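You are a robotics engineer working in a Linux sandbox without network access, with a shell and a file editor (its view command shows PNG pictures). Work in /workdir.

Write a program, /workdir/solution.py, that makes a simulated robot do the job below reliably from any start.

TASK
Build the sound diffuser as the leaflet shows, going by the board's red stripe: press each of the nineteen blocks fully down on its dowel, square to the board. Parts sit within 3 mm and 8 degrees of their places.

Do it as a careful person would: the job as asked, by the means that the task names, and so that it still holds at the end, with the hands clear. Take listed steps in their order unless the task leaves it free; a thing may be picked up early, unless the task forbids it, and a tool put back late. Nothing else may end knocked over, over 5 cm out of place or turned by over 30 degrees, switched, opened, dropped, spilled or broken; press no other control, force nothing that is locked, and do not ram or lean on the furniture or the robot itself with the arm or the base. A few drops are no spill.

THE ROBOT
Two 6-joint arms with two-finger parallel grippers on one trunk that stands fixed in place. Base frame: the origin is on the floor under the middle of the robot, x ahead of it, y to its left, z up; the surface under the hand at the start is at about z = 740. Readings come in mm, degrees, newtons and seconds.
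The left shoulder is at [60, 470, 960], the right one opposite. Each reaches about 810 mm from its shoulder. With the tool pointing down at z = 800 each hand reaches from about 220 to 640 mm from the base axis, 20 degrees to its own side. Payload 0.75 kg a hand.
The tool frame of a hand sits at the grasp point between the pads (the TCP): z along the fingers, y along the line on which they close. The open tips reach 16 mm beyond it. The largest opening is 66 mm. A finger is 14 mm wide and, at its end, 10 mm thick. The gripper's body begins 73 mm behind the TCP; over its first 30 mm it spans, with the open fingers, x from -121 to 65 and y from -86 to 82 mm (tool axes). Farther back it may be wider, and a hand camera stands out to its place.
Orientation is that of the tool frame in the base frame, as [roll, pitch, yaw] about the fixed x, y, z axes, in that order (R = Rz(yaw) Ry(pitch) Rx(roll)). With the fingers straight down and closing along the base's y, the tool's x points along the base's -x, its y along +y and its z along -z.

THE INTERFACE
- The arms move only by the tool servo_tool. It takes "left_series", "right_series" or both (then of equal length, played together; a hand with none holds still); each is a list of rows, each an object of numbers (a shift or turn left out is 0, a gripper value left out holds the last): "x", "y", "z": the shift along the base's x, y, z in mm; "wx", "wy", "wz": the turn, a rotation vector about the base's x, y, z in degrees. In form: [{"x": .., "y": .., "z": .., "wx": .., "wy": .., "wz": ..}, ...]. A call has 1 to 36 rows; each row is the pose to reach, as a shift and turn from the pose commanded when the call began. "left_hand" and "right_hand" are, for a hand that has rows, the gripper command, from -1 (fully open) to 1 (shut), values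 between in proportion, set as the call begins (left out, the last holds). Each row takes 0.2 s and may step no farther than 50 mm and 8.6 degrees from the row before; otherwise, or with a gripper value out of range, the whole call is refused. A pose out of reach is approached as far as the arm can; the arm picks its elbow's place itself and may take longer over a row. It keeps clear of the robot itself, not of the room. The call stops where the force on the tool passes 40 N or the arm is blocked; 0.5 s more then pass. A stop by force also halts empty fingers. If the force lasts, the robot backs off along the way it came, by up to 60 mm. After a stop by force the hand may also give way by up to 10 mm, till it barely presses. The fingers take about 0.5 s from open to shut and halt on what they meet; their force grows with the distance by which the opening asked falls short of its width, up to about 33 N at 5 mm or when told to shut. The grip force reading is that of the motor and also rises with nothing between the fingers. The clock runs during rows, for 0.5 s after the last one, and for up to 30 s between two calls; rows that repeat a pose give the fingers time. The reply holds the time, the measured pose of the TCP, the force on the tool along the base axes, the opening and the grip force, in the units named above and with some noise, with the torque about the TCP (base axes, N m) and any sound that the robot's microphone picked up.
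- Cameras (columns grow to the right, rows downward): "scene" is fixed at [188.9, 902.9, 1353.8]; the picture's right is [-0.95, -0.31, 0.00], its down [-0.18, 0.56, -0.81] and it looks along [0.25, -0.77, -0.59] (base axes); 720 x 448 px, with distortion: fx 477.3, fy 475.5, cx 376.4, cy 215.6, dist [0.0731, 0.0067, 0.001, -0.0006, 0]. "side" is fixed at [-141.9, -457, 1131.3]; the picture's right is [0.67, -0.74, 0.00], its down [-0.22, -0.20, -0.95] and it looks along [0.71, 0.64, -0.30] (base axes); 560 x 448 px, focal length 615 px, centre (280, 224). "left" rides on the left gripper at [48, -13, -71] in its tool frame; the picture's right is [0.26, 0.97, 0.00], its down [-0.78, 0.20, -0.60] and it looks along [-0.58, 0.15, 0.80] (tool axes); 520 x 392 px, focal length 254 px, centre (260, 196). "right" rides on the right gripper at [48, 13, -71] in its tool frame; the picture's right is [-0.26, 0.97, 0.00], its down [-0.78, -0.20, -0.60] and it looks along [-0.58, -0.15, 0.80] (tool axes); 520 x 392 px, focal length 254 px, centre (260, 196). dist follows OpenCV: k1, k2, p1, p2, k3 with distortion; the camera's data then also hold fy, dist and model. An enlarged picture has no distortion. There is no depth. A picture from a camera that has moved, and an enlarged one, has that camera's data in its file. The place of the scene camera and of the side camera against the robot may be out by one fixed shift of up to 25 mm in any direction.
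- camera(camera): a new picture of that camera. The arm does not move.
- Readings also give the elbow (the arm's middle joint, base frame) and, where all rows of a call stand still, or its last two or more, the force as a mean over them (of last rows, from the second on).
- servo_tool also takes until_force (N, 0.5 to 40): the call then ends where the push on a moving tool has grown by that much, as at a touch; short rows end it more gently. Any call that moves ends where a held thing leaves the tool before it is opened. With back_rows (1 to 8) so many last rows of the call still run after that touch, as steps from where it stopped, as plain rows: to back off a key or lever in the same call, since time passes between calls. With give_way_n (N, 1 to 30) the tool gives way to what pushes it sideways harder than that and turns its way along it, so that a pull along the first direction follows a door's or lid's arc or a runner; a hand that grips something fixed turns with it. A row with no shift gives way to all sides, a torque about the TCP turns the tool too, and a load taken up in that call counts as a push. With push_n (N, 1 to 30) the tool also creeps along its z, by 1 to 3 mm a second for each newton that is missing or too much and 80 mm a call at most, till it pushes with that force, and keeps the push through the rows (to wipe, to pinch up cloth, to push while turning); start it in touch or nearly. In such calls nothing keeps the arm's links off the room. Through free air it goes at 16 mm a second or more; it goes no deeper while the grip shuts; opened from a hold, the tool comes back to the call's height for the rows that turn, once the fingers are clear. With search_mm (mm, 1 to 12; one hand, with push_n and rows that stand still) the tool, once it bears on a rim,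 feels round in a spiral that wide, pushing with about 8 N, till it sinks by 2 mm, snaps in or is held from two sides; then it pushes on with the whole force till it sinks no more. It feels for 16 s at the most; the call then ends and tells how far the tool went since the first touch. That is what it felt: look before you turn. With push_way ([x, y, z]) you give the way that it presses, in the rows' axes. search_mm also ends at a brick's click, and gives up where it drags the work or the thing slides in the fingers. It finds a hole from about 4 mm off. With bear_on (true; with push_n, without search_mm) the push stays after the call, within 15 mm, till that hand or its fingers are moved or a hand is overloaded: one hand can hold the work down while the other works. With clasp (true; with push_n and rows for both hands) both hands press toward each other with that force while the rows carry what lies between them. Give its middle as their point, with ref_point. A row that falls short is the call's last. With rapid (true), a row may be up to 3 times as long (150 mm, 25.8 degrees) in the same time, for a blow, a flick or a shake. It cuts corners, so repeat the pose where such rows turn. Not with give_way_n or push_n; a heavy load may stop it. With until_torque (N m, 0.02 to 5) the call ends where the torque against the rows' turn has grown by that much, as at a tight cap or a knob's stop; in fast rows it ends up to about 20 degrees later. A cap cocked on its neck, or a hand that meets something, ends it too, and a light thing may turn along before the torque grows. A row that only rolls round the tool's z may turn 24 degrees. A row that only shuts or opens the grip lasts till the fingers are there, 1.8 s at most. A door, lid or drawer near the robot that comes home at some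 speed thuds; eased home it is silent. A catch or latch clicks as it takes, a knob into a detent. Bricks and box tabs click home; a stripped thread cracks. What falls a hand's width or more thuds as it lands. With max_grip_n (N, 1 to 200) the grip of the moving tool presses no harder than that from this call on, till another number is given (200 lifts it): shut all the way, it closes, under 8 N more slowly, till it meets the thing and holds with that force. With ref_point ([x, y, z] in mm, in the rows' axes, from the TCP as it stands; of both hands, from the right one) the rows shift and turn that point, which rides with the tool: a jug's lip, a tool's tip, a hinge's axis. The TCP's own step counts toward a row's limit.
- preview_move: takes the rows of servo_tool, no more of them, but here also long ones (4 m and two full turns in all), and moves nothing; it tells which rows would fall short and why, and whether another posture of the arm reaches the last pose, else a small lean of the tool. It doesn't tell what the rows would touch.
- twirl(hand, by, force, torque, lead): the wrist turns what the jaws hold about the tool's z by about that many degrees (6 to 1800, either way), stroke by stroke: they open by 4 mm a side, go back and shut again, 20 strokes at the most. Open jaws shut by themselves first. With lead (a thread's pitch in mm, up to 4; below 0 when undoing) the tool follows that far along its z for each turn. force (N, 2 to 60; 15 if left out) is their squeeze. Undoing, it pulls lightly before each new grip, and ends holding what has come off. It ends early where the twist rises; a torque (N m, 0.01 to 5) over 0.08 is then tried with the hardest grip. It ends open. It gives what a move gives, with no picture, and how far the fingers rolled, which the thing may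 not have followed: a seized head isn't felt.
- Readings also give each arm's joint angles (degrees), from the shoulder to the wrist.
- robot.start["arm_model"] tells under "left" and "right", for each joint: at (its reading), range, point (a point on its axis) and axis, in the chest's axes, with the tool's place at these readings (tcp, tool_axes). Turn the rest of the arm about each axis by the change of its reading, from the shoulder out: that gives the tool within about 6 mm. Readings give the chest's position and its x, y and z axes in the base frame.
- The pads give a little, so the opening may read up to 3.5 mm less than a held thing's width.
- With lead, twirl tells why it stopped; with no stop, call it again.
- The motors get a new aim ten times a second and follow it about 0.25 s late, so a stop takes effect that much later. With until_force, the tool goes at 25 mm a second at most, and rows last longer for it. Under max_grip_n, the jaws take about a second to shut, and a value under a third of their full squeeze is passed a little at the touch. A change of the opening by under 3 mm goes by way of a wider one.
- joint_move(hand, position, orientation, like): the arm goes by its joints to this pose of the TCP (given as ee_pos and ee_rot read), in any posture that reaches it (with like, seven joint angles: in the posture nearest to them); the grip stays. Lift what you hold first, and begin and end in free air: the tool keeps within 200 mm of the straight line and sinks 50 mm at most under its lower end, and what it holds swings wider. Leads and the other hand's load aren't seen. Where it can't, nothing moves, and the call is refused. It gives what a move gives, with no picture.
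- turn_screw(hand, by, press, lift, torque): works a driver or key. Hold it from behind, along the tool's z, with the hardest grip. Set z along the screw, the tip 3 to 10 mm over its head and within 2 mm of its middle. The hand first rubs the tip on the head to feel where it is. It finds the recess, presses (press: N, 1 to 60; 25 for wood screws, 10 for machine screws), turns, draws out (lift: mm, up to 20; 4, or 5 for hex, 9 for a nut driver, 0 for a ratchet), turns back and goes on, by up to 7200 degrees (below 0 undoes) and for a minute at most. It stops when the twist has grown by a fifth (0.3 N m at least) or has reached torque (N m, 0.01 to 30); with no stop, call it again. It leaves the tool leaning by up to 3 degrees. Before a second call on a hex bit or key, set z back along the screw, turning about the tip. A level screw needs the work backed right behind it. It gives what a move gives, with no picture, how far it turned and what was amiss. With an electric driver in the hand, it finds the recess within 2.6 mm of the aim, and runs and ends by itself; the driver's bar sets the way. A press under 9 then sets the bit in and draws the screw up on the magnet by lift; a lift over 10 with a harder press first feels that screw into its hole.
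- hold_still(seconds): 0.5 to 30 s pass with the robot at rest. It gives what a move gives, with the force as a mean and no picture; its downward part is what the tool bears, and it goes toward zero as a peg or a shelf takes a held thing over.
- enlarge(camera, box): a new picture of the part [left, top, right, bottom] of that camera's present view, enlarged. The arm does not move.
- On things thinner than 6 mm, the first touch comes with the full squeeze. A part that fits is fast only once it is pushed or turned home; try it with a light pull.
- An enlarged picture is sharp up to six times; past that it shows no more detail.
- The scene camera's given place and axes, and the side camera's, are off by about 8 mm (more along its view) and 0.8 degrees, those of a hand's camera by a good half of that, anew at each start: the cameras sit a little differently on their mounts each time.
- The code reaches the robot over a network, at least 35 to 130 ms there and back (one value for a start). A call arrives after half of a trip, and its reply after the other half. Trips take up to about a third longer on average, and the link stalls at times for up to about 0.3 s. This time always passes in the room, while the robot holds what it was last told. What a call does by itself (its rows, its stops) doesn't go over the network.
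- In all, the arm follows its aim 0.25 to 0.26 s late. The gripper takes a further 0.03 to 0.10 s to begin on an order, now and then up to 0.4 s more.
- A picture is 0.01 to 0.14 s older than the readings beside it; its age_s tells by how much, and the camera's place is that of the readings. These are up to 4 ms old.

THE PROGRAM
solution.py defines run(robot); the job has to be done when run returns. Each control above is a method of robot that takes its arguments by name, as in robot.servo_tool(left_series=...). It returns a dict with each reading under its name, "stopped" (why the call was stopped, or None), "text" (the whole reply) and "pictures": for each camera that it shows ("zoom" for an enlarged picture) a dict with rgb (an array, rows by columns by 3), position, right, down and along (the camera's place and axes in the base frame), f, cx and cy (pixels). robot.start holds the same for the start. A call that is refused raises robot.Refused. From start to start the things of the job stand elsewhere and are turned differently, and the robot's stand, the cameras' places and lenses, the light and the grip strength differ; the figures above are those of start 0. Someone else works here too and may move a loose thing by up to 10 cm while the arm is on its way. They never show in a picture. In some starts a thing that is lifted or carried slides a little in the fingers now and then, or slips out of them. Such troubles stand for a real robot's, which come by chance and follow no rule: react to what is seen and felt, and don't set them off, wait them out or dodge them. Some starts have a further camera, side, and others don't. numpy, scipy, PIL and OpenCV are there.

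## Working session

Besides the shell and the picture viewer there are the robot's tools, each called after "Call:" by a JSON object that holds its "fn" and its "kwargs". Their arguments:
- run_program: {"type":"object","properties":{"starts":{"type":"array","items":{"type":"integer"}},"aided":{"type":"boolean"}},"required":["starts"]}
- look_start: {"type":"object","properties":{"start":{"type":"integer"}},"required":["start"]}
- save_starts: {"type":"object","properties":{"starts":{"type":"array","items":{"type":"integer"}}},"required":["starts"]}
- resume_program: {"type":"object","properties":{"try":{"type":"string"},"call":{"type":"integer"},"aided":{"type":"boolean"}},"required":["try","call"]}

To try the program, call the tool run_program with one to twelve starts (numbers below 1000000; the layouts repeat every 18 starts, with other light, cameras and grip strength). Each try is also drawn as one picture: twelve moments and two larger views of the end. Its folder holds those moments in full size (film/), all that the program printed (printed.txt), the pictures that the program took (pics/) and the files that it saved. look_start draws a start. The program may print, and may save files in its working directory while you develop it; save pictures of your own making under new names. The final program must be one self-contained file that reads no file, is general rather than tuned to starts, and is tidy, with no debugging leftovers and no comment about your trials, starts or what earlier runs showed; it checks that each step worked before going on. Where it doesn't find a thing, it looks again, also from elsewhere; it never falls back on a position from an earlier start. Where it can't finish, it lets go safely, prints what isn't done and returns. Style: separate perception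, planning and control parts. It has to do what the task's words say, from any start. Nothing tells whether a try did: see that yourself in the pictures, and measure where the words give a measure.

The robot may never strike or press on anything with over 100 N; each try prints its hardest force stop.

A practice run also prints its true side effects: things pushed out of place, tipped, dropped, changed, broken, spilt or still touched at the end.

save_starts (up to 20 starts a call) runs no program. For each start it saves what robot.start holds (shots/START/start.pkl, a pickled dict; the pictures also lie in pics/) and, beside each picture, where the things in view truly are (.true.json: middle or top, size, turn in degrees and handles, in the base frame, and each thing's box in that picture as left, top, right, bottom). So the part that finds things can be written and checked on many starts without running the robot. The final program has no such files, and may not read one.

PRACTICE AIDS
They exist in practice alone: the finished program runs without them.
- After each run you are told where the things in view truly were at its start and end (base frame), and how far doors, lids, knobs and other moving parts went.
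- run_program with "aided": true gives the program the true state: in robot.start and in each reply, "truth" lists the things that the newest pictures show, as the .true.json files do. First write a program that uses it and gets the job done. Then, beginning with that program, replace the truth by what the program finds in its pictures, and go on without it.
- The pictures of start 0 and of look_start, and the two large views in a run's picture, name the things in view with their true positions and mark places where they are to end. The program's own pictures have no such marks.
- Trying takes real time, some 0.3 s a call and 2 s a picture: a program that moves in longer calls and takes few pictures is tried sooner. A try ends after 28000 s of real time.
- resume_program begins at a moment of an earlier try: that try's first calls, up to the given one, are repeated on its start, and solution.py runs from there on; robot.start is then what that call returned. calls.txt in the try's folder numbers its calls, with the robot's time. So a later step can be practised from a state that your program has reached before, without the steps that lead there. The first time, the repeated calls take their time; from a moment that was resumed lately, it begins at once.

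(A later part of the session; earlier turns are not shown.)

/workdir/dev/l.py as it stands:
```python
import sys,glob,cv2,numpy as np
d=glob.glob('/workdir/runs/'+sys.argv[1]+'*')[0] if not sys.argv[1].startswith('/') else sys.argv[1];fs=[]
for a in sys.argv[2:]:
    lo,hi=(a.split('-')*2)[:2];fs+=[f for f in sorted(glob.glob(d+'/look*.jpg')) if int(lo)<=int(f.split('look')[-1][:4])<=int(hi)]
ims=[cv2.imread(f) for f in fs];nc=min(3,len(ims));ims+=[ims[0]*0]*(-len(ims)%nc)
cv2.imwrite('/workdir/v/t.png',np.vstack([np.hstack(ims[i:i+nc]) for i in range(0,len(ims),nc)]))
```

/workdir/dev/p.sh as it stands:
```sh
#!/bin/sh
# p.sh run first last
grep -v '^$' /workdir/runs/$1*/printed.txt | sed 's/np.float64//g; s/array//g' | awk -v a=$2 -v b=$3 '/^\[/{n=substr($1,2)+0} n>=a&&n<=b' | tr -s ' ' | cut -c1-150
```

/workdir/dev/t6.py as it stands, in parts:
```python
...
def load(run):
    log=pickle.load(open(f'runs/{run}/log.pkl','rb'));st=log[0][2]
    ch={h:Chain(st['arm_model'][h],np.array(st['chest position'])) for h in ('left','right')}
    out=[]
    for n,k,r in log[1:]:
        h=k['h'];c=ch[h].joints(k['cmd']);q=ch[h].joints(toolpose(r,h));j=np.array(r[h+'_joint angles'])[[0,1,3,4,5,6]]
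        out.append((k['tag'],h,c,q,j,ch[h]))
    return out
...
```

View /workdir/v/t.png

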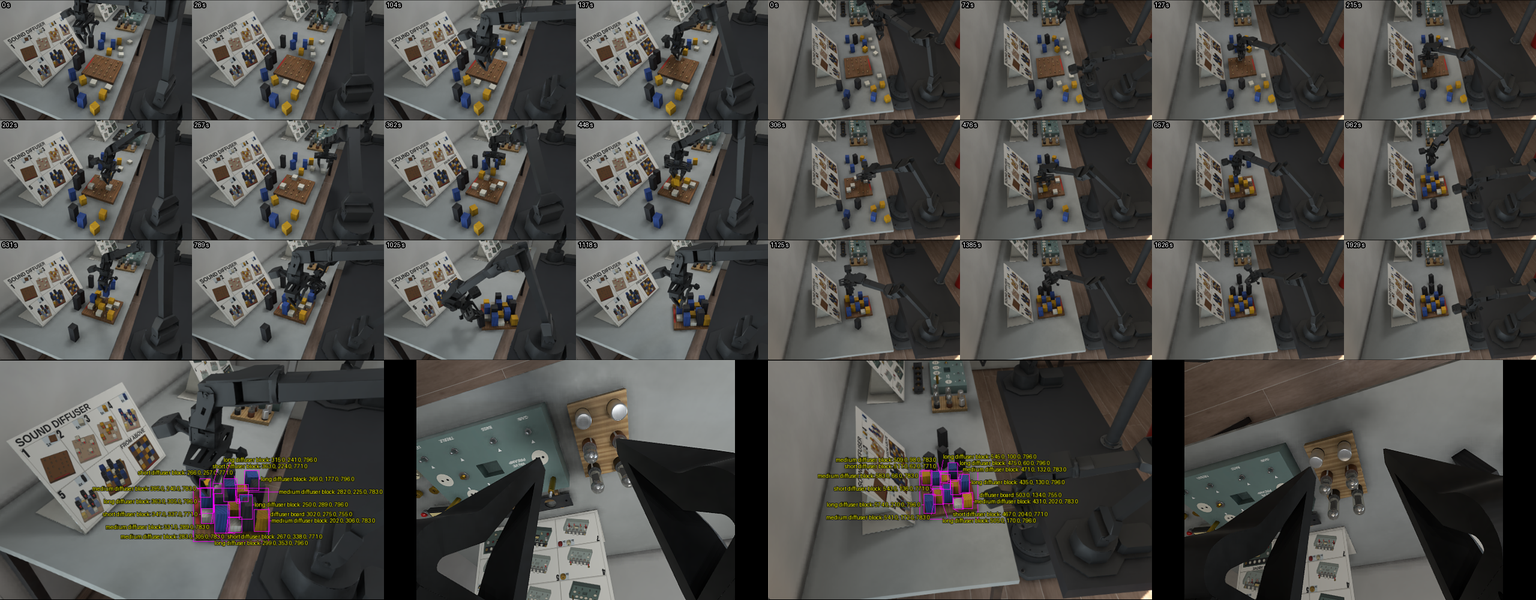

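```bash
cd /workdir && dev/p.sh 010_start11 470 510; python3 dev/l.py 010_start11 474-506; python3 - <<'EOF'
import pickle
L=pickle.load(open('/workdir/runs/010_start11/log.pkl','rb'))
for i,(n,k,r) in enumerate(L):
    if i and 'heard' in r['text'] and 'snap' not in r['text']: print(i,r['text'].split('\n')[-1])
    if 478<i<500 and n!='camera': print(i,r['time_s'],r['left_ee_pos'],r['left_ee_rot'],r['left_contact_force'],[t['centre'] for t in r['truth'] if 'board' in t['name']])
EOF
```

```text
[470 977s] glide z845.3 [-0.55 0.65 -0.94 0.02 0.09 0.03] [-4.3 4.4 0.5] snap
[471 978s] glide z845.3 [ 0.26 -0.15 -0.24 -0.08 -0. 0.12] [-0.2 -0.6 -4.3] snap
[472 980s] glide z835.3 [-0.02 -0.38 0.53 -0.24 -0.05 -0. ] [ 1.5 -0.8 3.4] snap
[473 982s] glide z827.3 5.0 [-0.3 -0.06 1.91 -0.2 0.01 -0.05] [-1.1 -1.1 16.2] snap
[476 987s] glide z897.1 [-0.15 0.23 1.64 0.04 0.01 -0.21] [ 2.4 -0.8 -4.9] snap
[477 987s] look l 1 [-0.1 -0.03 -0.21 -0.05 -0.01 0.01] 842 0.91 [0, 0, 0, 0] 2.9s
[477 987s] SEATED (0, 2) [1.23 1.49 0.34]
[477 987s] MOVE black ((59.3), ([572., 42., 790.]), 'left', 40, 24, (2, 1), None) 0.3s
[480 998s] look l 1 [ 1.1 0.03 0.04 0.04 -0.12 -0.06] 54 0.98 [0, 0, 0, 0] 0.2s
[481 1000s] glide z860.2 [-0.75 0.8 -0.17 -0.1 0.14 0.09] [-0.6 0.6 3. ] snap
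[482 1003s] glide z822.2 [-1.29 -0.09 -0.54 0.14 0.29 0.31] [-0.5 0.6 2.4] snap
[486 1014s] load [ 6.82 0.29 8.41 0.83 5.36 -1.01] 0.62
[486 1014s] look l 1 [-0.71 -0. -0.16 -0.02 0.18 -0.07] 63 0.91 [0, 0, 0, 1] LOST 3.2s
Trying again: the board does not show where it lay
[488 1022s] load [ -9.04 -0.84 -10.48 0.07 -1.58 -2.03] 0.54
Trying again: the block does not show in the fingers as it should
[490 1024s] load [ 0.13 -0.98 0.89 1.76 1.52 -0.21] 0.63
[490 1024s] look l 1 [ 0.22 0.11 0.14 0.02 -0.12 0.03] 409 0.85 [0, 0, 0, 1] 3.4s
Trying again: the spot on the table is not free
[494 1050s] load [ 1.04 0.85 2.4 -1.36 -3.17 -0.11] 0.68
[494 1050s] look l 1 [ 0.7 -0.05 0.66 0.07 0.03 0.04] 165 0.94 [0, 0, 0, 1] 0.4s
[495 1052s] glide z828.1 [ 1.66 -0.29 7.67 0.06 -0.52 0.11] [ 6.4 -3.2 5.8] snap
[496 1054s] glide z828.1 [ 1.44 -0.93 7.15 0.5 -0.9 0.28] [-4.1 -0.2 20.4] snap
[497 1055s] glide z828.1 [ 1.54 -0.73 7.14 0.5 -0.9 0.28] [-1.9 0.3 21.1] snap
[498 1056s] glide z828.1 [ 1.64 -0.63 7.05 0.52 -0.77 0.34] [-7.2 1.5 21.4] snap
[499 1058s] glide z821.1 2.0 [ 2.67 -0.23 13.14 0.48 -1.14 0.45] [-5.5 -0.2 33.9] snap
[502 1064s] glide z892.9 [ 1.21 -1.07 -2.29 -0.57 -0.05 -0.45] [ 2. -0.8 -5.4] snap
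[503 1064s] look l 1 [ 0.83 -0.11 -1.06 -0.12 0.13 -0.1 ] 226 0.95 [0, 0, 0, 0] 0.9s
[503 1064s] MOVE black ((5.9), ([402., 410., 790.]), 'left', 0, 24, (2, 1), None) 0.4s
[506 1077s] look l 1 [-1.51 0.61 0.23 -0.12 -0.08 0.06] 406 0.91 [0, 0, 0, 0] 1.3s
[507 1080s] glide z862.1 [-0.3 0.48 0.64 0.06 -0.19 0.25] [1.7 0.3 3.3] snap
[508 1082s] glide z824.1 [ 0.02 -0.4 0.99 -0.03 -0.21 -0.23] [ 1.7 -0.6 3.1] snap
172 heard: pop
479 998.4 [565.8, 45.7, 871.9] [177.0, 37.4, 91.6] [1.4, -1.6, 3.9] [[387.0, 241.0, 755.0]]
481 1000.4 [563.1, 46.1, 855.5] [177.4, 37.6, 91.4] [-0.6, 0.6, 3.0] [[387.0, 241.0, 755.0]]
482 1002.9 [561.9, 45.1, 817.3] [177.6, 37.4, 91.5] [-0.5, 0.6, 2.4] [[387.0, 241.0, 755.0]]
483 1004.4 [561.7, 44.7, 817.2] [177.6, 37.5, 91.3] [-3.2, 2.6, 4.2] [[387.0, 241.0, 755.0]]
484 1012.5 [345.0, 321.6, 948.6] [178.2, 37.5, 84.7] [3.8, 0.4, 4.7] [[303.0, 275.0, 755.0]]
485 1013.5 [346.3, 319.6, 935.7] [178.3, 38.2, 85.7] [3.4, 2.4, 14.7] [[303.0, 275.0, 755.0]]
487 1022.0 [358.5, 398.4, 861.3] [179.6, 44.2, 41.6] [-2.3, -1.0, 27.6] [[303.0, 275.0, 755.0]]
489 1024.5 [367.0, 399.4, 850.0] [178.7, 42.7, 40.5] [-5.0, 3.8, 32.7] [[303.0, 275.0, 755.0]]
491 1037.7 [370.3, 405.9, 908.6] [-143.1, -14.7, 122.8] [-8.2, 0.6, -0.6] [[303.0, 275.0, 755.0]]
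492 1044.1 [397.6, 409.3, 914.2] [143.3, 25.5, -92.5] [-9.5, 3.4, -0.4] [[303.0, 275.0, 755.0]]
493 1049.7 [408.7, 406.8, 843.2] [177.4, 46.3, -46.4] [1.4, 0.1, 2.5] [[303.0, 275.0, 755.0]]
495 1052.3 [407.6, 408.3, 839.2] [179.1, 43.1, -46.1] [6.4, -3.2, 5.8] [[303.0, 275.0, 755.0]]
496 1053.6 [407.4, 407.6, 838.7] [179.9, 43.1, -45.4] [-4.1, -0.2, 20.4] [[303.0, 275.0, 755.0]]
497 1054.8 [407.5, 407.8, 838.7] [179.9, 43.1, -45.4] [-1.9, 0.3, 21.1] [[303.0, 275.0, 755.0]]
498 1056.0 [407.6, 407.9, 838.6] [179.8, 43.2, -45.4] [-7.2, 1.5, 21.4] [[303.0, 275.0, 755.0]]
499 1058.5 [408.6, 408.3, 837.7] [-179.9, 42.9, -45.1] [-5.5, -0.2, 33.9] [[303.0, 275.0, 755.0]]
```

View /workdir/v/t.png

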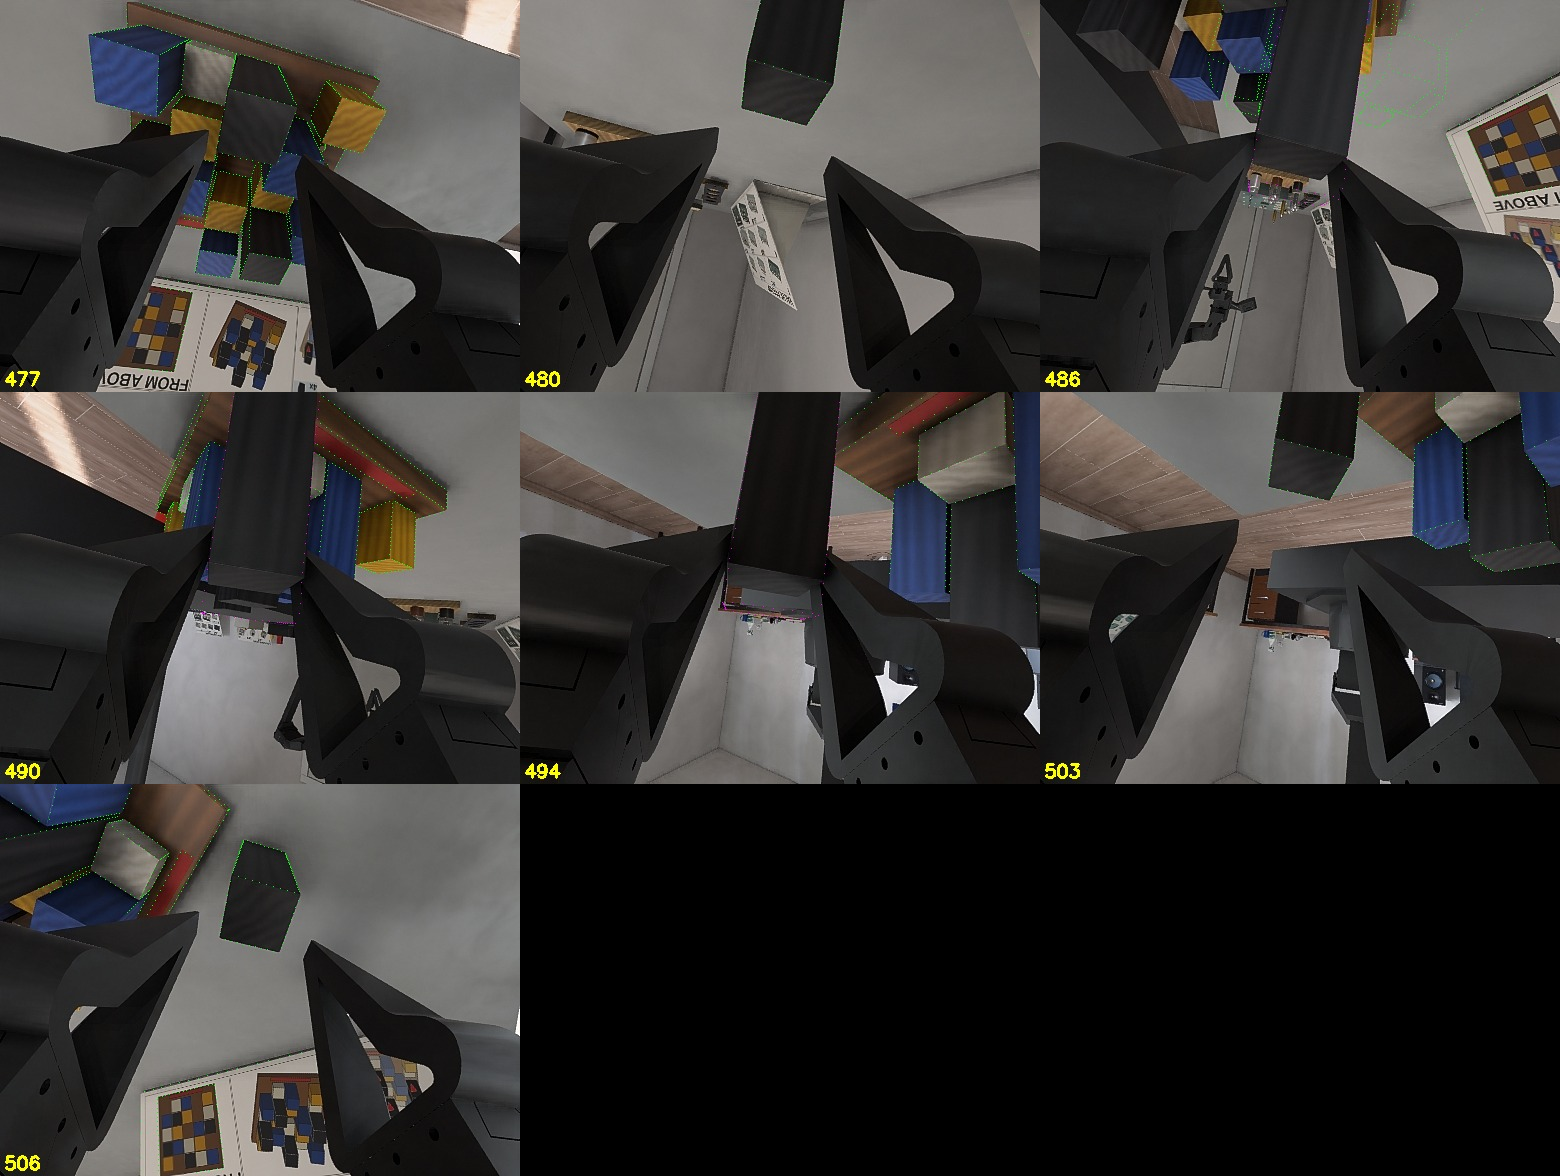

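```bash
cd /workdir; ls; wc -l src/* dev/*; cat dev/mk.sh; ls runs 2>/dev/null | tail; ls -d */ 
```

```text
dev
old
pics
runs
shots
solution.py
src
start0
tile.py
v
     130 src/a_head.py
     228 src/b_shapes.py
     353 src/c_percept.py
     209 src/d_find.py
     298 src/e_map.py
      72 src/f_kin.py
     271 src/g_plan.py
     143 src/h_control.py
     350 src/j_job.py
      54 dev/e1.py
      32 dev/e2.py
      36 dev/e3.py
      75 dev/e4.py
      39 dev/e5.py
       6 dev/ed.py
    2724 dev/err.pkl
      25 dev/h1.py
      80 dev/hooks.py
      24 dev/kin_check.py
       6 dev/l.py
      15 dev/lagdata.py
      46 dev/lib.py
      69 dev/meas_board.py
      70 dev/meas_finger.py
       4 dev/mk.sh
       3 dev/p.sh
      11 dev/rec.py
      31 dev/replay.py
       2 dev/s.sh
      26 dev/startposes.pkl
      16 dev/t1.py
      30 dev/t10.py
      32 dev/t11.py
      24 dev/t12.py
      27 dev/t13.py
       9 dev/t14.py
      22 dev/t2.py
      35 dev/t3.py
      18 dev/t4.py
      15 dev/t5.py
      15 dev/t6.py
      31 dev/t7.py
      14 dev/t8.py
      18 dev/t9.py
  248605 dev/views3.pkl
  231543 dev/views8.pkl
  485886 total
#!/bin/sh
cd /workdir
if [ "$1" = final ]; then cat src/[a-z]_*.py > solution.py; else cat src/[a-z]_*.py dev/hooks.py > solution.py; fi
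python3 -c "import ast;ast.parse(open('solution.py').read())" && wc -l solution.py
006_start8
007_start5
008_start21
008_start40
008_start5
009_start0
010_start11
010_start16
010_start4
010_start8
dev/
old/
pics/
runs/
shots/
src/
start0/
v/
```

```bash
cd /workdir; cat src/a_head.py src/b_shapes.py src/c_percept.py
```

```text
"""Builds the sound diffuser: nineteen blocks pressed onto the dowels of a board.

The parts of this file, in order: geometry, the kit and the hand as shapes,
perception, planning, control, and the job itself.
Lengths are in mm; angles are in radians unless a name or a comment says degrees.
"""
import itertools
import re
from collections import Counter
from dataclasses import dataclass
from functools import cached_property, lru_cache

import cv2
import numpy as np
from scipy.spatial.transform import Rotation

DEG = np.pi / 180
QUARTER = np.pi / 2


# ======================================================================================
# Geometry: poses are 4 x 4 matrices; a twist is a shift and a rotation vector
# ======================================================================================

def pose_of(rotation=None, position=None):
    pose = np.eye(4)
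    if rotation is not None:
        pose[:3, :3] = rotation
    if position is not None:
        pose[:3, 3] = position
    return pose


def rotation_of(vector):
    return cv2.Rodrigues(np.asarray(vector, float))[0]


def vector_of(rotation):
    return Rotation.from_matrix(rotation).as_rotvec()


def turned(x=0.0, y=0.0, z=0.0):
    return pose_of(rotation_of([x, y, z]))


def shifted(x=0.0, y=0.0, z=0.0):
    return pose_of(position=[x, y, z])


def inverse(pose):
    return pose_of(pose[:3, :3].T, -pose[:3, :3].T @ pose[:3, 3])


def carry(pose, points):
    return np.asarray(points, float) @ pose[:3, :3].T + pose[:3, 3]


def nudged(pose, twist):
    """The pose shifted along the outer axes and turned about its own origin."""
    return pose_of(rotation_of(twist[3:]) @ pose[:3, :3], pose[:3, 3] + twist[:3])


def twist_between(start, end):
    return np.r_[end[:3, 3] - start[:3, 3], vector_of(end[:3, :3] @ start[:3, :3].T)]


def yaw_of(pose):
    return np.arctan2(pose[1, 0], pose[0, 0])


def wrapped(angle, period=2 * np.pi):
    return (angle + period / 2) % period - period / 2


def unit(vectors):
    return vectors / np.maximum(np.linalg.norm(vectors, axis=-1, keepdims=True), 1e-9)


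def spread(shift=0.0, lift=0.0, tilt=0.0, yaw=0.0):
    """Standard deviations of a pose: sideways, up, tilt (degrees) and yaw (degrees)."""
    return np.maximum([shift, shift, lift, tilt * DEG, tilt * DEG, yaw * DEG],
                      [1e-3, 1e-3, 1e-3, 1e-5, 1e-5, 1e-5])


CORNER_SIGNS = np.array(list(itertools.product((-1, 1), repeat=3)), float)


def box_corners(low, high):
    low, high = np.asarray(low, float), np.asarray(high, float)
    return (low + high) / 2 + CORNER_SIGNS * (high - low) / 2


def planes_of(corners):
    """The six faces (outward normal, offset) of a solid with corners ordered as a box's."""
    planes = []
    for axis, side in itertools.product(range(3), (-1, 1)):
        face = corners[CORNER_SIGNS[:, axis] == side]
        normal = unit(np.cross(face[3] - face[0], face[2] - face[1]))
        normal *= np.sign(normal @ (face.mean(0) - corners.mean(0)))
        planes.append(np.r_[normal, (face @ normal).max()])
    return np.array(planes)


def carry_planes(pose, planes):
    normals = planes[..., :3] @ pose[:3, :3].T
    return np.concatenate([normals, (planes[..., 3] + normals @ pose[:3, 3])[..., None]], -1)


def blocked(eye, points, solids, margin):
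    """For each point and each convex solid: does the solid stand in the line of sight?"""
    room = solids[..., 3] + margin - solids[..., :3] @ eye
    rate = np.einsum("nk,mfk->nmf", points - eye, solids[..., :3])
    share = room / np.where(np.abs(rate) < 1e-9, 1e-9, rate)
    enter = np.where(rate < 0, share, 0.0).max(-1)
    leave = np.where(rate >= 0, share, 1.0).min(-1)
    return np.maximum(enter, 0.0) < np.minimum(leave, 1.0)


def gap_between(points, boxes):
    """The least distance from the points to the boxes; negative where one is inside."""
    if len(boxes) == 0:
        return np.inf
    beyond = (points @ boxes[..., :3].reshape(-1, 3).T).reshape(len(points), -1, 6) - boxes[..., 3]
    outside = np.sqrt((np.maximum(beyond, 0) ** 2).sum(2))
    return float((outside + np.minimum(beyond.max(2), 0)).min())


def grid_of(xs, ys, height):
    """Points on a level plane, as an array of len(ys) x len(xs) x 3."""
    return np.stack(np.meshgrid(xs, ys, [float(height)]), -1)[:, :, 0]


# ======================================================================================
# Shapes of the kit and of the hand
# ======================================================================================

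TABLE_Z = 740.0
SIDE = 34.0
BEVEL = 0.2                               # a block's rounded edges show that far inside its outline
HEIGHTS = {"white": 25.0, "yellow": 50.0, "blue": 75.0, "black": 100.0}   # the leaflet's order
COUNTS = {"white": 5, "yellow": 5, "blue": 5, "black": 4}

BOARD_HALF = np.array([100.0, 104.0])     # the stripe lies along the board's -y edge
BOARD_TOP = 18.0
STRIPE_HALF, STRIPE_Y = np.array([60.0, 5.0]), -96.5
PITCH, GRID_Y = 36.0, 4.0
DOWEL_RADIUS, DOWEL_LENGTH = 4.0, 13.0
CELLS = tuple(itertools.product(range(-2, 3), repeat=2))

CARD_HALF_WIDTH, CARD_HEIGHT, CARD_LEAN = 210.5, 305.0, 60 * DEG
PRINT_MIDDLE, PRINT_SCALE = np.array([129.2, 65.2]), 0.5    # the card's view from above

TIP_Z = 16.0
FULL_OPENING = 66.0


def cell_centre(cell):
    """A cell is (column, row), both from -2 to 2; row -2 lies at the stripe."""
    return np.array([cell[0] * PITCH, cell[1] * PITCH + GRID_Y])


def seat_pose(cell, colour):
    """Where a block of that colour sits on the board when it is fully down."""
    return shifted(*cell_centre(cell), BOARD_TOP + HEIGHTS[colour] / 2)


@dataclass
class Shape:
    """Points on a thing's edges, and the boxes that it is made of."""
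    points: np.ndarray      # N x 3
    tangents: np.ndarray    # N x 3
    normals: np.ndarray     # N x 2 x 3: the two faces that meet there
    spans: np.ndarray       # N x 2 x 3: the way across each of these faces
    owner: np.ndarray       # N: the box that each point lies on
    corners: np.ndarray     # M x 8 x 3

    def __post_init__(self):
        self.solids = np.array([planes_of(box) for box in self.corners])


def box_edges(low, high, spacing):
    """Rows of (point, tangent, normals, spans, owner) along the twelve edges of a box."""
    low, high = np.asarray(low, float), np.asarray(high, float)
    size, axes, rows = high - low, np.eye(3), []
    for along, a, b in ((0, 1, 2), (1, 2, 0), (2, 0, 1)):
        count = max(2, int(round(size[along] / spacing)))
        for sa, sb, k in itertools.product((-1, 1), (-1, 1), range(count)):
            step = (k + 1) / (count + 1) - 0.5
            point = (low + high) / 2 + size * (axes[along] * step + (axes[a] * sa + axes[b] * sb) / 2)
            rows.append((point, axes[along], [axes[a] * sa, axes[b] * sb],
                         [-axes[b] * sb * size, -axes[a] * sa * size], 0))
    return rows


def drawn_edges(line, height, spacing, owner=0):
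    """Such rows along a line that is drawn on the top of a box."""
    rows = []
    for start, end in zip(line, line[1:]):
        start, end = np.r_[start, height], np.r_[end, height]
        count = max(1, int(np.linalg.norm(end - start) / spacing))
        rows += [(start + (end - start) * (k + 0.5) / count, unit(end - start),
                  [(0, 0, 1.0)] * 2, np.zeros((2, 3)), owner) for k in range(count)]
    return rows


def rectangle(middle, half):
    """A closed line whose last side is the one at -y."""
    return middle + np.array([(1, -1), (1, 1), (-1, 1), (-1, -1), (1, -1)]) * half


def shape_of(rows, boxes):
    return Shape(*map(np.array, zip(*rows)), np.array([box_corners(*box) for box in boxes]))


@lru_cache(maxsize=None)
def board_shape(bare_dowels=()):
    """The board with its stripe, and with dowels in the given cells."""
    slab = [*-BOARD_HALF, 0], [*BOARD_HALF, BOARD_TOP]
    rows = box_edges(*slab, 4.5) + drawn_edges(rectangle((0, STRIPE_Y), STRIPE_HALF)[:4], BOARD_TOP, 5.0)
    boxes, top = [slab], BOARD_TOP + DOWEL_LENGTH
    angles = np.arange(11) * np.pi / 5
    for cell in bare_dowels:
        middle = cell_centre(cell)
        rim = middle + DOWEL_RADIUS * np.c_[np.cos(angles), np.sin(angles)]
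        rows += drawn_edges(rim, top - 0.5, 5.0, len(boxes))
        boxes.append(([*middle - DOWEL_RADIUS, BOARD_TOP], [*middle + DOWEL_RADIUS, top]))
    return shape_of(rows, boxes)


@lru_cache(maxsize=None)
def leaflet_shape():
    """The card about the middle of its lower edge: x to the reader's right, y up the page."""
    half = np.array([CARD_HALF_WIDTH, CARD_HEIGHT / 2])
    rows = drawn_edges(rectangle((0, half[1]), half), 0.0, 16.0)
    rows += drawn_edges(rectangle(PRINT_MIDDLE, BOARD_HALF * PRINT_SCALE), 0.0, 6.0)
    return shape_of(rows, [([-half[0], 0, -40], [half[0], CARD_HEIGHT, 0])])


def block_half(colour):
    return np.array([SIDE, SIDE, HEIGHTS[colour]]) / 2


@lru_cache(maxsize=None)
def block_shape(colour):
    """A block about its middle, with the hole facing -z."""
    half = block_half(colour)
    shape = shape_of(box_edges(-half, half, 3.8), [(-half, half)])
    shape.points -= shape.normals.sum(1) * np.where(shape.tangents[:, 2:], BEVEL, BEVEL / 3)
    return shape


def blade_section(depth):
    """A finger's half width and its inner and outer face, that far behind the tip."""
    return 5.06 + 0.25 * depth, 0.48 + 0.05 * depth, 1.97 + 0.31 * depth


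def finger_solids(opening):
    """What the fingers hide from the hand's camera, in the tool frame."""
    pieces = []
    for side in (-1, 1):
        blade = []
        for sx, sy, sz in CORNER_SIGNS:
            depth = 0.0 if sz > 0 else 85.0
            half, inner, outer = blade_section(depth)
            blade.append([sx * half, opening / 2 + (outer if sy > 0 else inner), TIP_Z - depth])
        root = box_corners([-27, opening / 2 + 2, -80], [27, opening / 2 + 27, -42])
        pieces += [np.array(blade) * [1, side, 1], root * [1, side, 1]]
    return np.array([planes_of(piece) for piece in pieces])


def finger_outline(opening):
    """The fingers' outline as their camera sees it: points, tangents and the way inward."""
    def far(depth, side):
        half, inner, _ = blade_section(depth)
        return np.array([-half, side * (opening / 2 + inner), TIP_Z - depth])

    def near(depth, side):
        half, _, outer = blade_section(depth)
        return np.array([half, side * (opening / 2 + outer), TIP_Z - depth])

    rows = []
    for side in (-1, 1):
        for depth in np.arange(1.5, 36.0):
            rows.append((far(depth, side), unit(far(1, side) - far(0, side)), (1, 0, 0)))
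            rows.append((near(depth, side), unit(near(1, side) - near(0, side)), (-1, 0, 0)))
        for share in np.linspace(-0.7, 0.7, 30):
            rows.append((far(0, side) * [share, 1, 1], (1, 0, 0), (0, 0, -1)))
    return [np.array(column, float) for column in zip(*rows)]


def box_skin(low, high, spacing):
    """Points all over the surface of a box."""
    lines = [np.linspace(a, b, int((b - a) / spacing) + 2) for a, b in zip(low, high)]
    points = np.array(list(itertools.product(*lines)))
    return points[(np.isclose(points, low) | np.isclose(points, high)).any(1)]


@lru_cache(maxsize=None)
def block_skin(colour, inset=0.0):
    return box_skin(inset - block_half(colour), block_half(colour) - inset, 12)


@lru_cache(maxsize=None)
def hand_skin(opening):
    """Points on the outside of the hand, in the tool frame."""
    finger = []
    for depth in np.arange(0.0, 58.0, 6.0):
        half, _, outer = blade_section(depth)
        finger += [(x, opening / 2 + y, TIP_Z - depth)
                   for x in np.linspace(-1, 1, 5) * max(half, 7) for y in (0, max(outer, 9.5))]
    finger = np.r_[finger, box_skin([-27, opening / 2 + 2, -73], [27, opening / 2 + 27, -42], 14)]
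    rail = box_skin([-27, -86, -100], [27, 86, -73], 16)
    camera = box_skin([27, -34, -110], [67, 34, -64], 18)
    bracket = box_skin([-121, -40, -125], [-27, 40, -80], 20)
    wrist = box_skin([-45, -45, -230], [45, 45, -100], 35)
    return np.concatenate([finger, finger * [1, -1, 1], rail, camera, bracket, wrist])


class Thing:
    """A rigid thing. Its pose is given in its parent's frame, or else in the map's."""

    size = 6    # numbers in a correction of its pose

    def __init__(self, shape, pose, colour=None, parent=None):
        self.shape, self.pose, self.colour, self.parent = shape, pose, colour, parent

    def adjust(self, twist):
        self.pose = nudged(self.pose, twist)

    @property
    def placed(self):
        """The pose in the map."""
        return self.pose if self.parent is None else self.parent.pose @ self.pose

    @property
    def middle(self):
        return self.placed[:3, 3]

    @property
    def corners(self):
        return carry(self.placed, self.shape.corners[0])

    @property
    def solids(self):
        return carry_planes(self.placed, self.shape.solids)


def new_block(colour, pose, parent=None):
    return Thing(block_shape(colour), pose, colour, parent)


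def top_face(block):
    """Sixteen points spread over the face of a block that looks up."""
    pose, half = block.placed, block_half(block.colour)
    up = np.abs(pose[2, :3]).argmax()
    points = np.insert(np.array(list(itertools.product(np.linspace(-0.7, 0.7, 4), repeat=2))),
                       up, np.sign(pose[2, up]), axis=1)
    return carry(pose, points * half)


# ======================================================================================
# Perception: pictures, and fitting shapes to their edges
# ======================================================================================

EDGE_CONTRAST = 0.06
EDGE_BINS = 12
NO_SOLIDS = np.zeros((0, 6, 4))


def sample(image, pixels, method=cv2.INTER_LINEAR):
    """The image's values at an array of (column, row) places; zero outside."""
    flat = np.clip(pixels, -1e4, 1e4).reshape(-1, 2).astype(np.float32)
    width = 1024
    grid = np.zeros((len(flat) // width + 1, width, 2), np.float32)
    grid.reshape(-1, 2)[:len(flat)] = flat
    values = cv2.remap(image, grid, None, method).reshape(-1, *image.shape[2:])
    return values[:len(flat)].reshape(*pixels.shape[:-1], *image.shape[2:])


def saturated(contrast):
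    contrast = np.maximum(contrast, 0)
    return contrast ** 2 / (contrast ** 2 + EDGE_CONTRAST ** 2)


def disc(radius):
    return cv2.getStructuringElement(cv2.MORPH_ELLIPSE, (2 * radius + 1,) * 2)


class View:
    """A picture, with its camera's pose as reported and as now believed."""

    def __init__(self, picture):
        self.rgb = picture["rgb"][..., :3].astype(np.float32)
        self.f = picture["f"]
        self.centre = np.array([picture["cx"], picture["cy"]]) - 0.5
        self.size = np.array(self.rgb.shape[1::-1])
        axes = np.c_[picture["right"], picture["down"], picture["along"]]
        self.reported = pose_of(Rotation.from_matrix(axes).as_matrix(), picture["position"])
        self.pose = self.reported
        self.riders = NO_SOLIDS      # solids that ride with the camera, in its own frame
< truncated lines 401-427 >
....any(1)
        return self.inside(self.project(points)) & ~hidden

    def add_riders(self, solids):
        self.riders = np.concatenate([self.riders, solids])
        self.__dict__.pop("past_riders", None)

    @cached_property
    def past_riders(self):
        """A mask of the pixels that the fingers and their load leave free."""
        grid = np.stack(np.meshgrid(*[np.arange(0, n, 4) + 1.5 for n in self.size]), -1)
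        rays = np.c_[(grid.reshape(-1, 2) - self.centre) / self.f, np.ones(grid.size // 2)] * 400
        free = ~blocked(np.zeros(3), rays, self.riders, 1.5).any(1).reshape(grid.shape[:2])
        return cv2.resize(free.astype(np.float32), tuple(map(int, self.size)))

    def past(self, things):
        """A mask of the pixels that neither the riders nor these things cover."""
        mask = self.past_riders.copy()
        for thing in things:
            pixels = self.project(thing.corners)
            if np.abs(pixels).max() < 3000:
                cv2.fillConvexPoly(mask, cv2.convexHull(np.round(pixels).astype(np.int32)), 0.0)
        return mask

    @cached_property
    def colours(self):
        """A mask for each colour of the kit, and one for the bare table."""
        tint = cv2.GaussianBlur(self.smooth, (0, 0), 0.8) / self.grey.astype(np.float32)
        red, green, blue = np.maximum(tint, 0.02).transpose(2, 0, 1)
        light, green, blue = tint.max(2), green / red, blue / red
        width = int(min(60 * self.f / max(self.eye[2] - TABLE_Z - 25, 50), 200))
        around = cv2.morphologyEx(np.maximum(light, 0.8), cv2.MORPH_OPEN, np.ones((width, width), np.uint8))
        masks = {
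            "white": (light > 1.1 * around) & (blue > 0.78) & (blue < 0.99),
            "yellow": (blue < 0.43) & (green > 0.58) & (light > 0.35),
            "blue": (blue > 1.4) & (light > 0.25),
            "black": (light < 0.68) & (blue > 0.72) & (blue < 1.35),
            "red": (green < 0.52) & (light > 0.45),
            "brown": (blue > 0.38) & (blue < 0.7) & (green > 0.6) & (green < 0.82),
            "table": (light > 0.55) & (light < 1.4) & (blue > 0.91) & (blue < 1.12) & (green > 0.94),
        }
        return {name: mask.astype(np.float32) for name, mask in masks.items()}

    def edge_maps(self, blur):
        """For each direction, how strong an edge lies at or near each pixel."""
        if blur not in self._edge_maps:
            dx, dy = self.slopes
            xx, xy, yy = [(a * b).sum(2) for a, b in ((dx, dx), (dx, dy), (dy, dy))]
            maps = []
            for angle in np.arange(EDGE_BINS) * np.pi / EDGE_BINS:
                c, s = float(np.cos(angle)), float(np.sin(angle))
                normal = np.maximum(c * c * xx + 2 * c * s * xy + s * s * yy, 0)
                other = np.maximum(xx + yy - normal, 0)
                strength = saturated((np.sqrt(normal) - 1.5 * np.sqrt(other)) / self.level)
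                maps.append(cv2.GaussianBlur(cv2.dilate(strength, disc(blur)), (0, 0), 0.6 * blur))
            self._edge_maps[blur] = np.array(maps)
        return self._edge_maps[blur]

    def edge_strength(self, pixels, normals, blur):
        bins = np.round(np.arctan2(normals[..., 1], normals[..., 0]) / np.pi * EDGE_BINS).astype(int)
        at = np.clip(np.round(pixels), 0, self.size - 1).astype(int)
        return self.edge_maps(blur)[bins % EDGE_BINS, at[..., 1], at[..., 0]]

    def edge_peaks(self, pixels, normals, reach):
        """Along each normal: the offsets of the picture's edges, and their strengths."""
        steps = np.arange(-reach - 0.5, reach + 0.6, 0.5)
        line = pixels[:, None] + normals[:, None] * steps[None, :, None]
        dx, dy = [sample(slope, line, cv2.INTER_CUBIC) for slope in self.slopes]
        nx, ny = normals[:, 0, None, None], normals[:, 1, None, None]
        slope = np.linalg.norm(dx * nx + dy * ny, axis=2)
        skew = np.linalg.norm(dy * nx - dx * ny, axis=2)
        before, here, after = slope[:, :-2], slope[:, 1:-1], slope[:, 2:]
        peak = (here >= before) & (here > after)
        fine = (after - before) / np.maximum(2 * (2 * here - before - after), 1e-6)
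        contrast = (here - 1.5 * skew[:, 1:-1]) / sample(self.level, line[:, 1:-1]).clip(25)
        return steps[1:-1] + 0.5 * np.clip(fine, -1, 1), np.where(peak, contrast, 0.0)


@dataclass
class Edges:
    """The edge points of some things that a view should show."""
    thing: np.ndarray       # for each point, the index of its thing
    local: np.ndarray
    tangents: np.ndarray

    def in_map(self, things):
        poses = np.array([thing.placed for thing in things])[self.thing]
        turn = poses[:, :3, :3]
        return (np.einsum("nij,nj->ni", turn, self.local) + poses[:, :3, 3],
                np.einsum("nij,nj->ni", turn, self.tangents))


def facing_edges(view, thing):
    """Which of a thing's edge points face the camera and stand clear of its other edges."""
    shape, pose = thing.shape, thing.placed
    facing = np.einsum("nfk,nk->nf", shape.normals, carry(inverse(pose), view.eye) - shape.points) > 0
    points = carry(pose, shape.points)
    pixels, normals = view.across(points, shape.tangents @ pose[:3, :3].T)
    opposite = view.project(points[:, None] + shape.spans @ pose[:3, :3].T)
    narrow = np.abs(np.einsum("nfk,nk->nf", opposite - pixels[:, None], normals)) < 3.0
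    crowded = (narrow & shape.spans.any(2)).any(1) & facing.all(1)
    return facing.any(1) & ~crowded


def visible_edges(view, things, others=(), framed=True):
    """Unless framed, neither the picture's border nor the riders hide anything."""
    solids = [thing.solids for thing in (*things, *others)]
    first = np.cumsum([0] + [len(group) for group in solids])
    solids = np.concatenate(solids + [carry_planes(view.pose, view.riders)] * framed)
    index, local, tangents = [], [], []
    for k, thing in enumerate(things):
        points = carry(thing.placed, thing.shape.points)
        chosen = np.flatnonzero(facing_edges(view, thing) & (view.inside(view.project(points)) | (not framed)))
        near = points[chosen] + 2.5 * unit(view.eye - points[chosen])
        hidden = blocked(view.eye, near, solids, 0.6)
        hidden[np.arange(len(chosen)), first[k] + thing.shape.owner[chosen]] = False
        chosen = chosen[~hidden.any(1)]
        index.append(np.full(len(chosen), k))
        local.append(thing.shape.points[chosen])
        tangents.append(thing.shape.tangents[chosen])
    return Edges(*map(np.concatenate, (index, local, tangents)))


def pixel_gradients(view, points, normals):
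    """How far each pixel moves along its normal as its point moves in the map."""
    local = (points - view.eye) @ view.pose[:3, :3]
    depth = np.maximum(local[:, 2:], 1.0)
    inward = -(normals * local[:, :2]).sum(1, keepdims=True) / depth
    return (np.c_[normals, inward] * view.f / depth) @ view.pose[:3, :3].T


def twist_columns(gradients, points, origin):
    return np.c_[gradients, np.cross(points - origin, gradients)]


def edge_jacobian(view, things, edges, points, normals):
    gradients = pixel_gradients(view, points, normals)
    matrix = np.zeros((len(points), 6 + 6 * len(things)))
    matrix[:, :6] = -twist_columns(gradients, points, view.eye)
    for k, thing in enumerate(things):
        mine = edges.thing == k
        columns = twist_columns(gradients[mine], points[mine], thing.middle)
        if thing.parent is not None:
            columns = columns @ np.kron(np.eye(2), thing.parent.pose[:3, :3])
            if thing.parent in things:
                p = things.index(thing.parent)
                matrix[mine, 6 * p + 6:6 * p + 12] = twist_columns(
                    gradients[mine], points[mine], thing.parent.middle)
        matrix[mine, 6 * k + 6:6 * k + 12] = columns
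    return matrix


@dataclass
class Fit:
    """How well a fit came out: for each thing, the edge points sought and found."""
    sought: dict
    found: dict
    step: np.ndarray            # the camera's twist from its prior pose, then each thing's
    covariance: np.ndarray

    def count(self, *things):
        return sum(self.sought.get(thing, 0) for thing in things)

    def share(self, *things):
        return sum(self.found.get(thing, 0) for thing in things) / max(self.count(*things), 1)


def refine(view, things, covariance, others=(), reaches=(7, 4, 2), priors=None):
    """Moves the camera and the things, as far as the covariance allows, till their edges match."""
    def from_priors():
        poses = [view.pose] + [thing.pose for thing in things]
        return np.concatenate([twist_between(prior, now) for prior, now in zip(priors, poses)])

    priors = priors or [view.pose] + [thing.pose for thing in things]
    firmness = np.linalg.inv(covariance)
    for reach in reaches:
        edges = visible_edges(view, things, others)
        start, normals = view.across(*edges.in_map(things))
        offsets, contrasts = view.edge_peaks(start, normals, reach)
        appeal = saturated(contrasts) * np.sqrt(np.clip(contrasts, 0, 0.25))
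        rows = np.arange(len(start))
        for width in np.geomspace(reach * 0.7, max(reach * 0.3, 0.7), 4):
            points, _ = edges.in_map(things)
            gaps = offsets - ((view.project(points) - start) * normals).sum(1)[:, None]
            best = (appeal * np.exp(-0.5 * (gaps / width) ** 2)).argmax(1)
            gap, strength = gaps[rows, best], saturated(contrasts[rows, best])
            weight = np.sqrt(strength) / (1 + (gap / width) ** 2) / (0.7 * width)
            matrix = edge_jacobian(view, things, edges, points, normals) * weight[:, None]
            normal = matrix.T @ matrix + firmness
            step = np.linalg.solve(normal, matrix.T @ (gap * weight) - firmness @ from_priors())
            view.pose = nudged(view.pose, step[:6])
            for thing, twist in zip(things, step[6:].reshape(-1, 6)):
                thing.adjust(twist)
    hits = (np.abs(gap) < 1.0) * np.minimum(2 * strength, 1)
    return Fit(dict(zip(things, np.bincount(edges.thing, minlength=len(things)))),
               dict(zip(things, np.bincount(edges.thing, hits, minlength=len(things)))),
               from_priors(), np.linalg.inv(normal))


def refine_one(view, thing, sigma, others=(), reaches=(5, 3, 2), camera_sigma=spread()):
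    return refine(view, [thing], np.diag(np.r_[camera_sigma, sigma] ** 2), others, reaches)


def best_shift(view, things, reach, blur):
    """The shift in pixels that lays the things best on their edges and colours, and its score."""
    edges = visible_edges(view, things)
    if len(edges.thing) == 0:
        return np.zeros(2), 0.0
    pixels, normals = view.across(*edges.in_map(things))
    thinning = len(pixels) // 300 + 1
    steps = np.arange(-(reach // blur), reach // blur + 1) * blur
    shifts = np.stack(np.meshgrid(steps, steps), -1).reshape(-1, 1, 2)
    scores = view.edge_strength(pixels[::thinning] + shifts, normals[::thinning], blur).mean(1)
    faces = [(thing.colour, top_face(thing)) for thing in things if thing.colour]
    matches = [sample(view.colours[colour], view.project(face[::3]) + shifts).mean(1)
               for colour, face in faces if view.shows(face, things).mean() > 0.7]
    scores += np.sum(matches, 0) / (len(matches) + 4)
    scores *= 1 - 0.1 * (shifts[:, 0] ** 2).sum(1) / reach ** 2
    return shifts[scores.argmax(), 0], scores.max()


def aim_camera(view, things, doubt):
    """Turns the believed camera, by up to so many degrees, till the known things match."""
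    start, tries = view.pose, []
    blur = 2 if doubt < 4 else 3
    for roll in np.arange(-(doubt // 2), doubt // 2 + 1) * 1.5 * DEG:
        view.pose = start @ turned(z=roll)
        shift, score = best_shift(view, things, int(doubt * DEG * view.f), blur)
        tries.append((score - 0.1 * abs(roll), view.pose @ turned(x=shift[1] / view.f, y=-shift[0] / view.f)))
    view.pose = max(tries, key=lambda entry: entry[0])[1]


def search(view, things, turns, places, blur, free):
    """Gives the first thing the turn and the place at which the things' edges match best."""
    root, middle, best = things[0], places.mean(0), (0.0, things[0].pose)
    for turn in turns:
        root.pose = shifted(*middle) @ turn
        points, tangents = visible_edges(view, things, framed=False).in_map(things)
        thinning = len(points) // 110 + 1
        pixels, normals = view.across(points[::thinning] + (places - middle)[:, None], tangents[::thinning])
        seen = sample(free, pixels) > 0.5
        scores = (view.edge_strength(pixels, normals, blur) * seen).sum(1)
        scores /= np.maximum(seen.sum(1), 0.6 * seen.shape[1] + 1)
        if scores.max() > best[0]:
            best = scores.max(), shifted(*places[scores.argmax()]) @ turn
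    score, root.pose = best
    return score


def fit_fingers(view, nominal, outline):
    """Moves the camera in the tool frame till the fingers' outline matches; gives the share that does."""
    points, tangents, _ = outline
    firmness = np.diag(spread(5, 5, 0.4, 0.4) ** -2)
    for reach in (6, 4, 3, 2, 2):
        pixels, normals = view.across(points, tangents)
        offsets, contrasts = view.edge_peaks(pixels, normals, reach)
        gap, contrast = offsets[np.arange(len(points)), contrasts.argmax(1)], contrasts.max(1)
        weight = (contrast > 0.12) * view.inside(pixels) / (1 + (3 * gap / reach) ** 2) / (0.4 * reach)
        matrix = -twist_columns(pixel_gradients(view, points, normals), points, view.eye) * weight[:, None]
        pull = firmness @ twist_between(view.pose, nominal)
        view.pose = nudged(view.pose, np.linalg.solve(matrix.T @ matrix + firmness, matrix.T @ (gap * weight) + pull))
    return float(((contrast > 0.12) & (np.abs(gap) < 1.2)).mean())


def calibrate_mount(pictures, nominal, opening):
    """The camera's true pose in the tool frame, and its merit.

    In the mean of pictures from several places, the fingers alone stay sharp.
    """
    view = View(dict(pictures[0], rgb=np.mean([picture["rgb"] for picture in pictures], 0)))
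    points, tangents, inward = outline = finger_outline(opening)
    view.pose = nominal
    shifts = np.array([s for s in itertools.product(np.arange(-15, 15.1, 1.5), repeat=3) if np.linalg.norm(s) < 17])
    brightness = cv2.GaussianBlur(np.clip(view.rgb.max(2), 30, 70), (0, 0), 1.5)
    outer, inner = [sample(brightness, view.project(points + way * inward - shifts[:, None])) for way in (-1.2, 1.2)]
    scores = (outer - inner).mean(1) / 40 + view.edge_strength(
        *view.across(points - shifts[:, None], tangents), 3).mean(1)
    tries = []
    for _ in range(8):
        shift = shifts[scores.argmax()]
        scores[np.linalg.norm(shifts - shift, axis=1) < 4] = -np.inf
        view.pose = shifted(*shift) @ nominal
        tries.append((fit_fingers(view, nominal, outline), view.pose))
    merit, mount = max(tries, key=lambda entry: entry[0])
    return mount, merit
```

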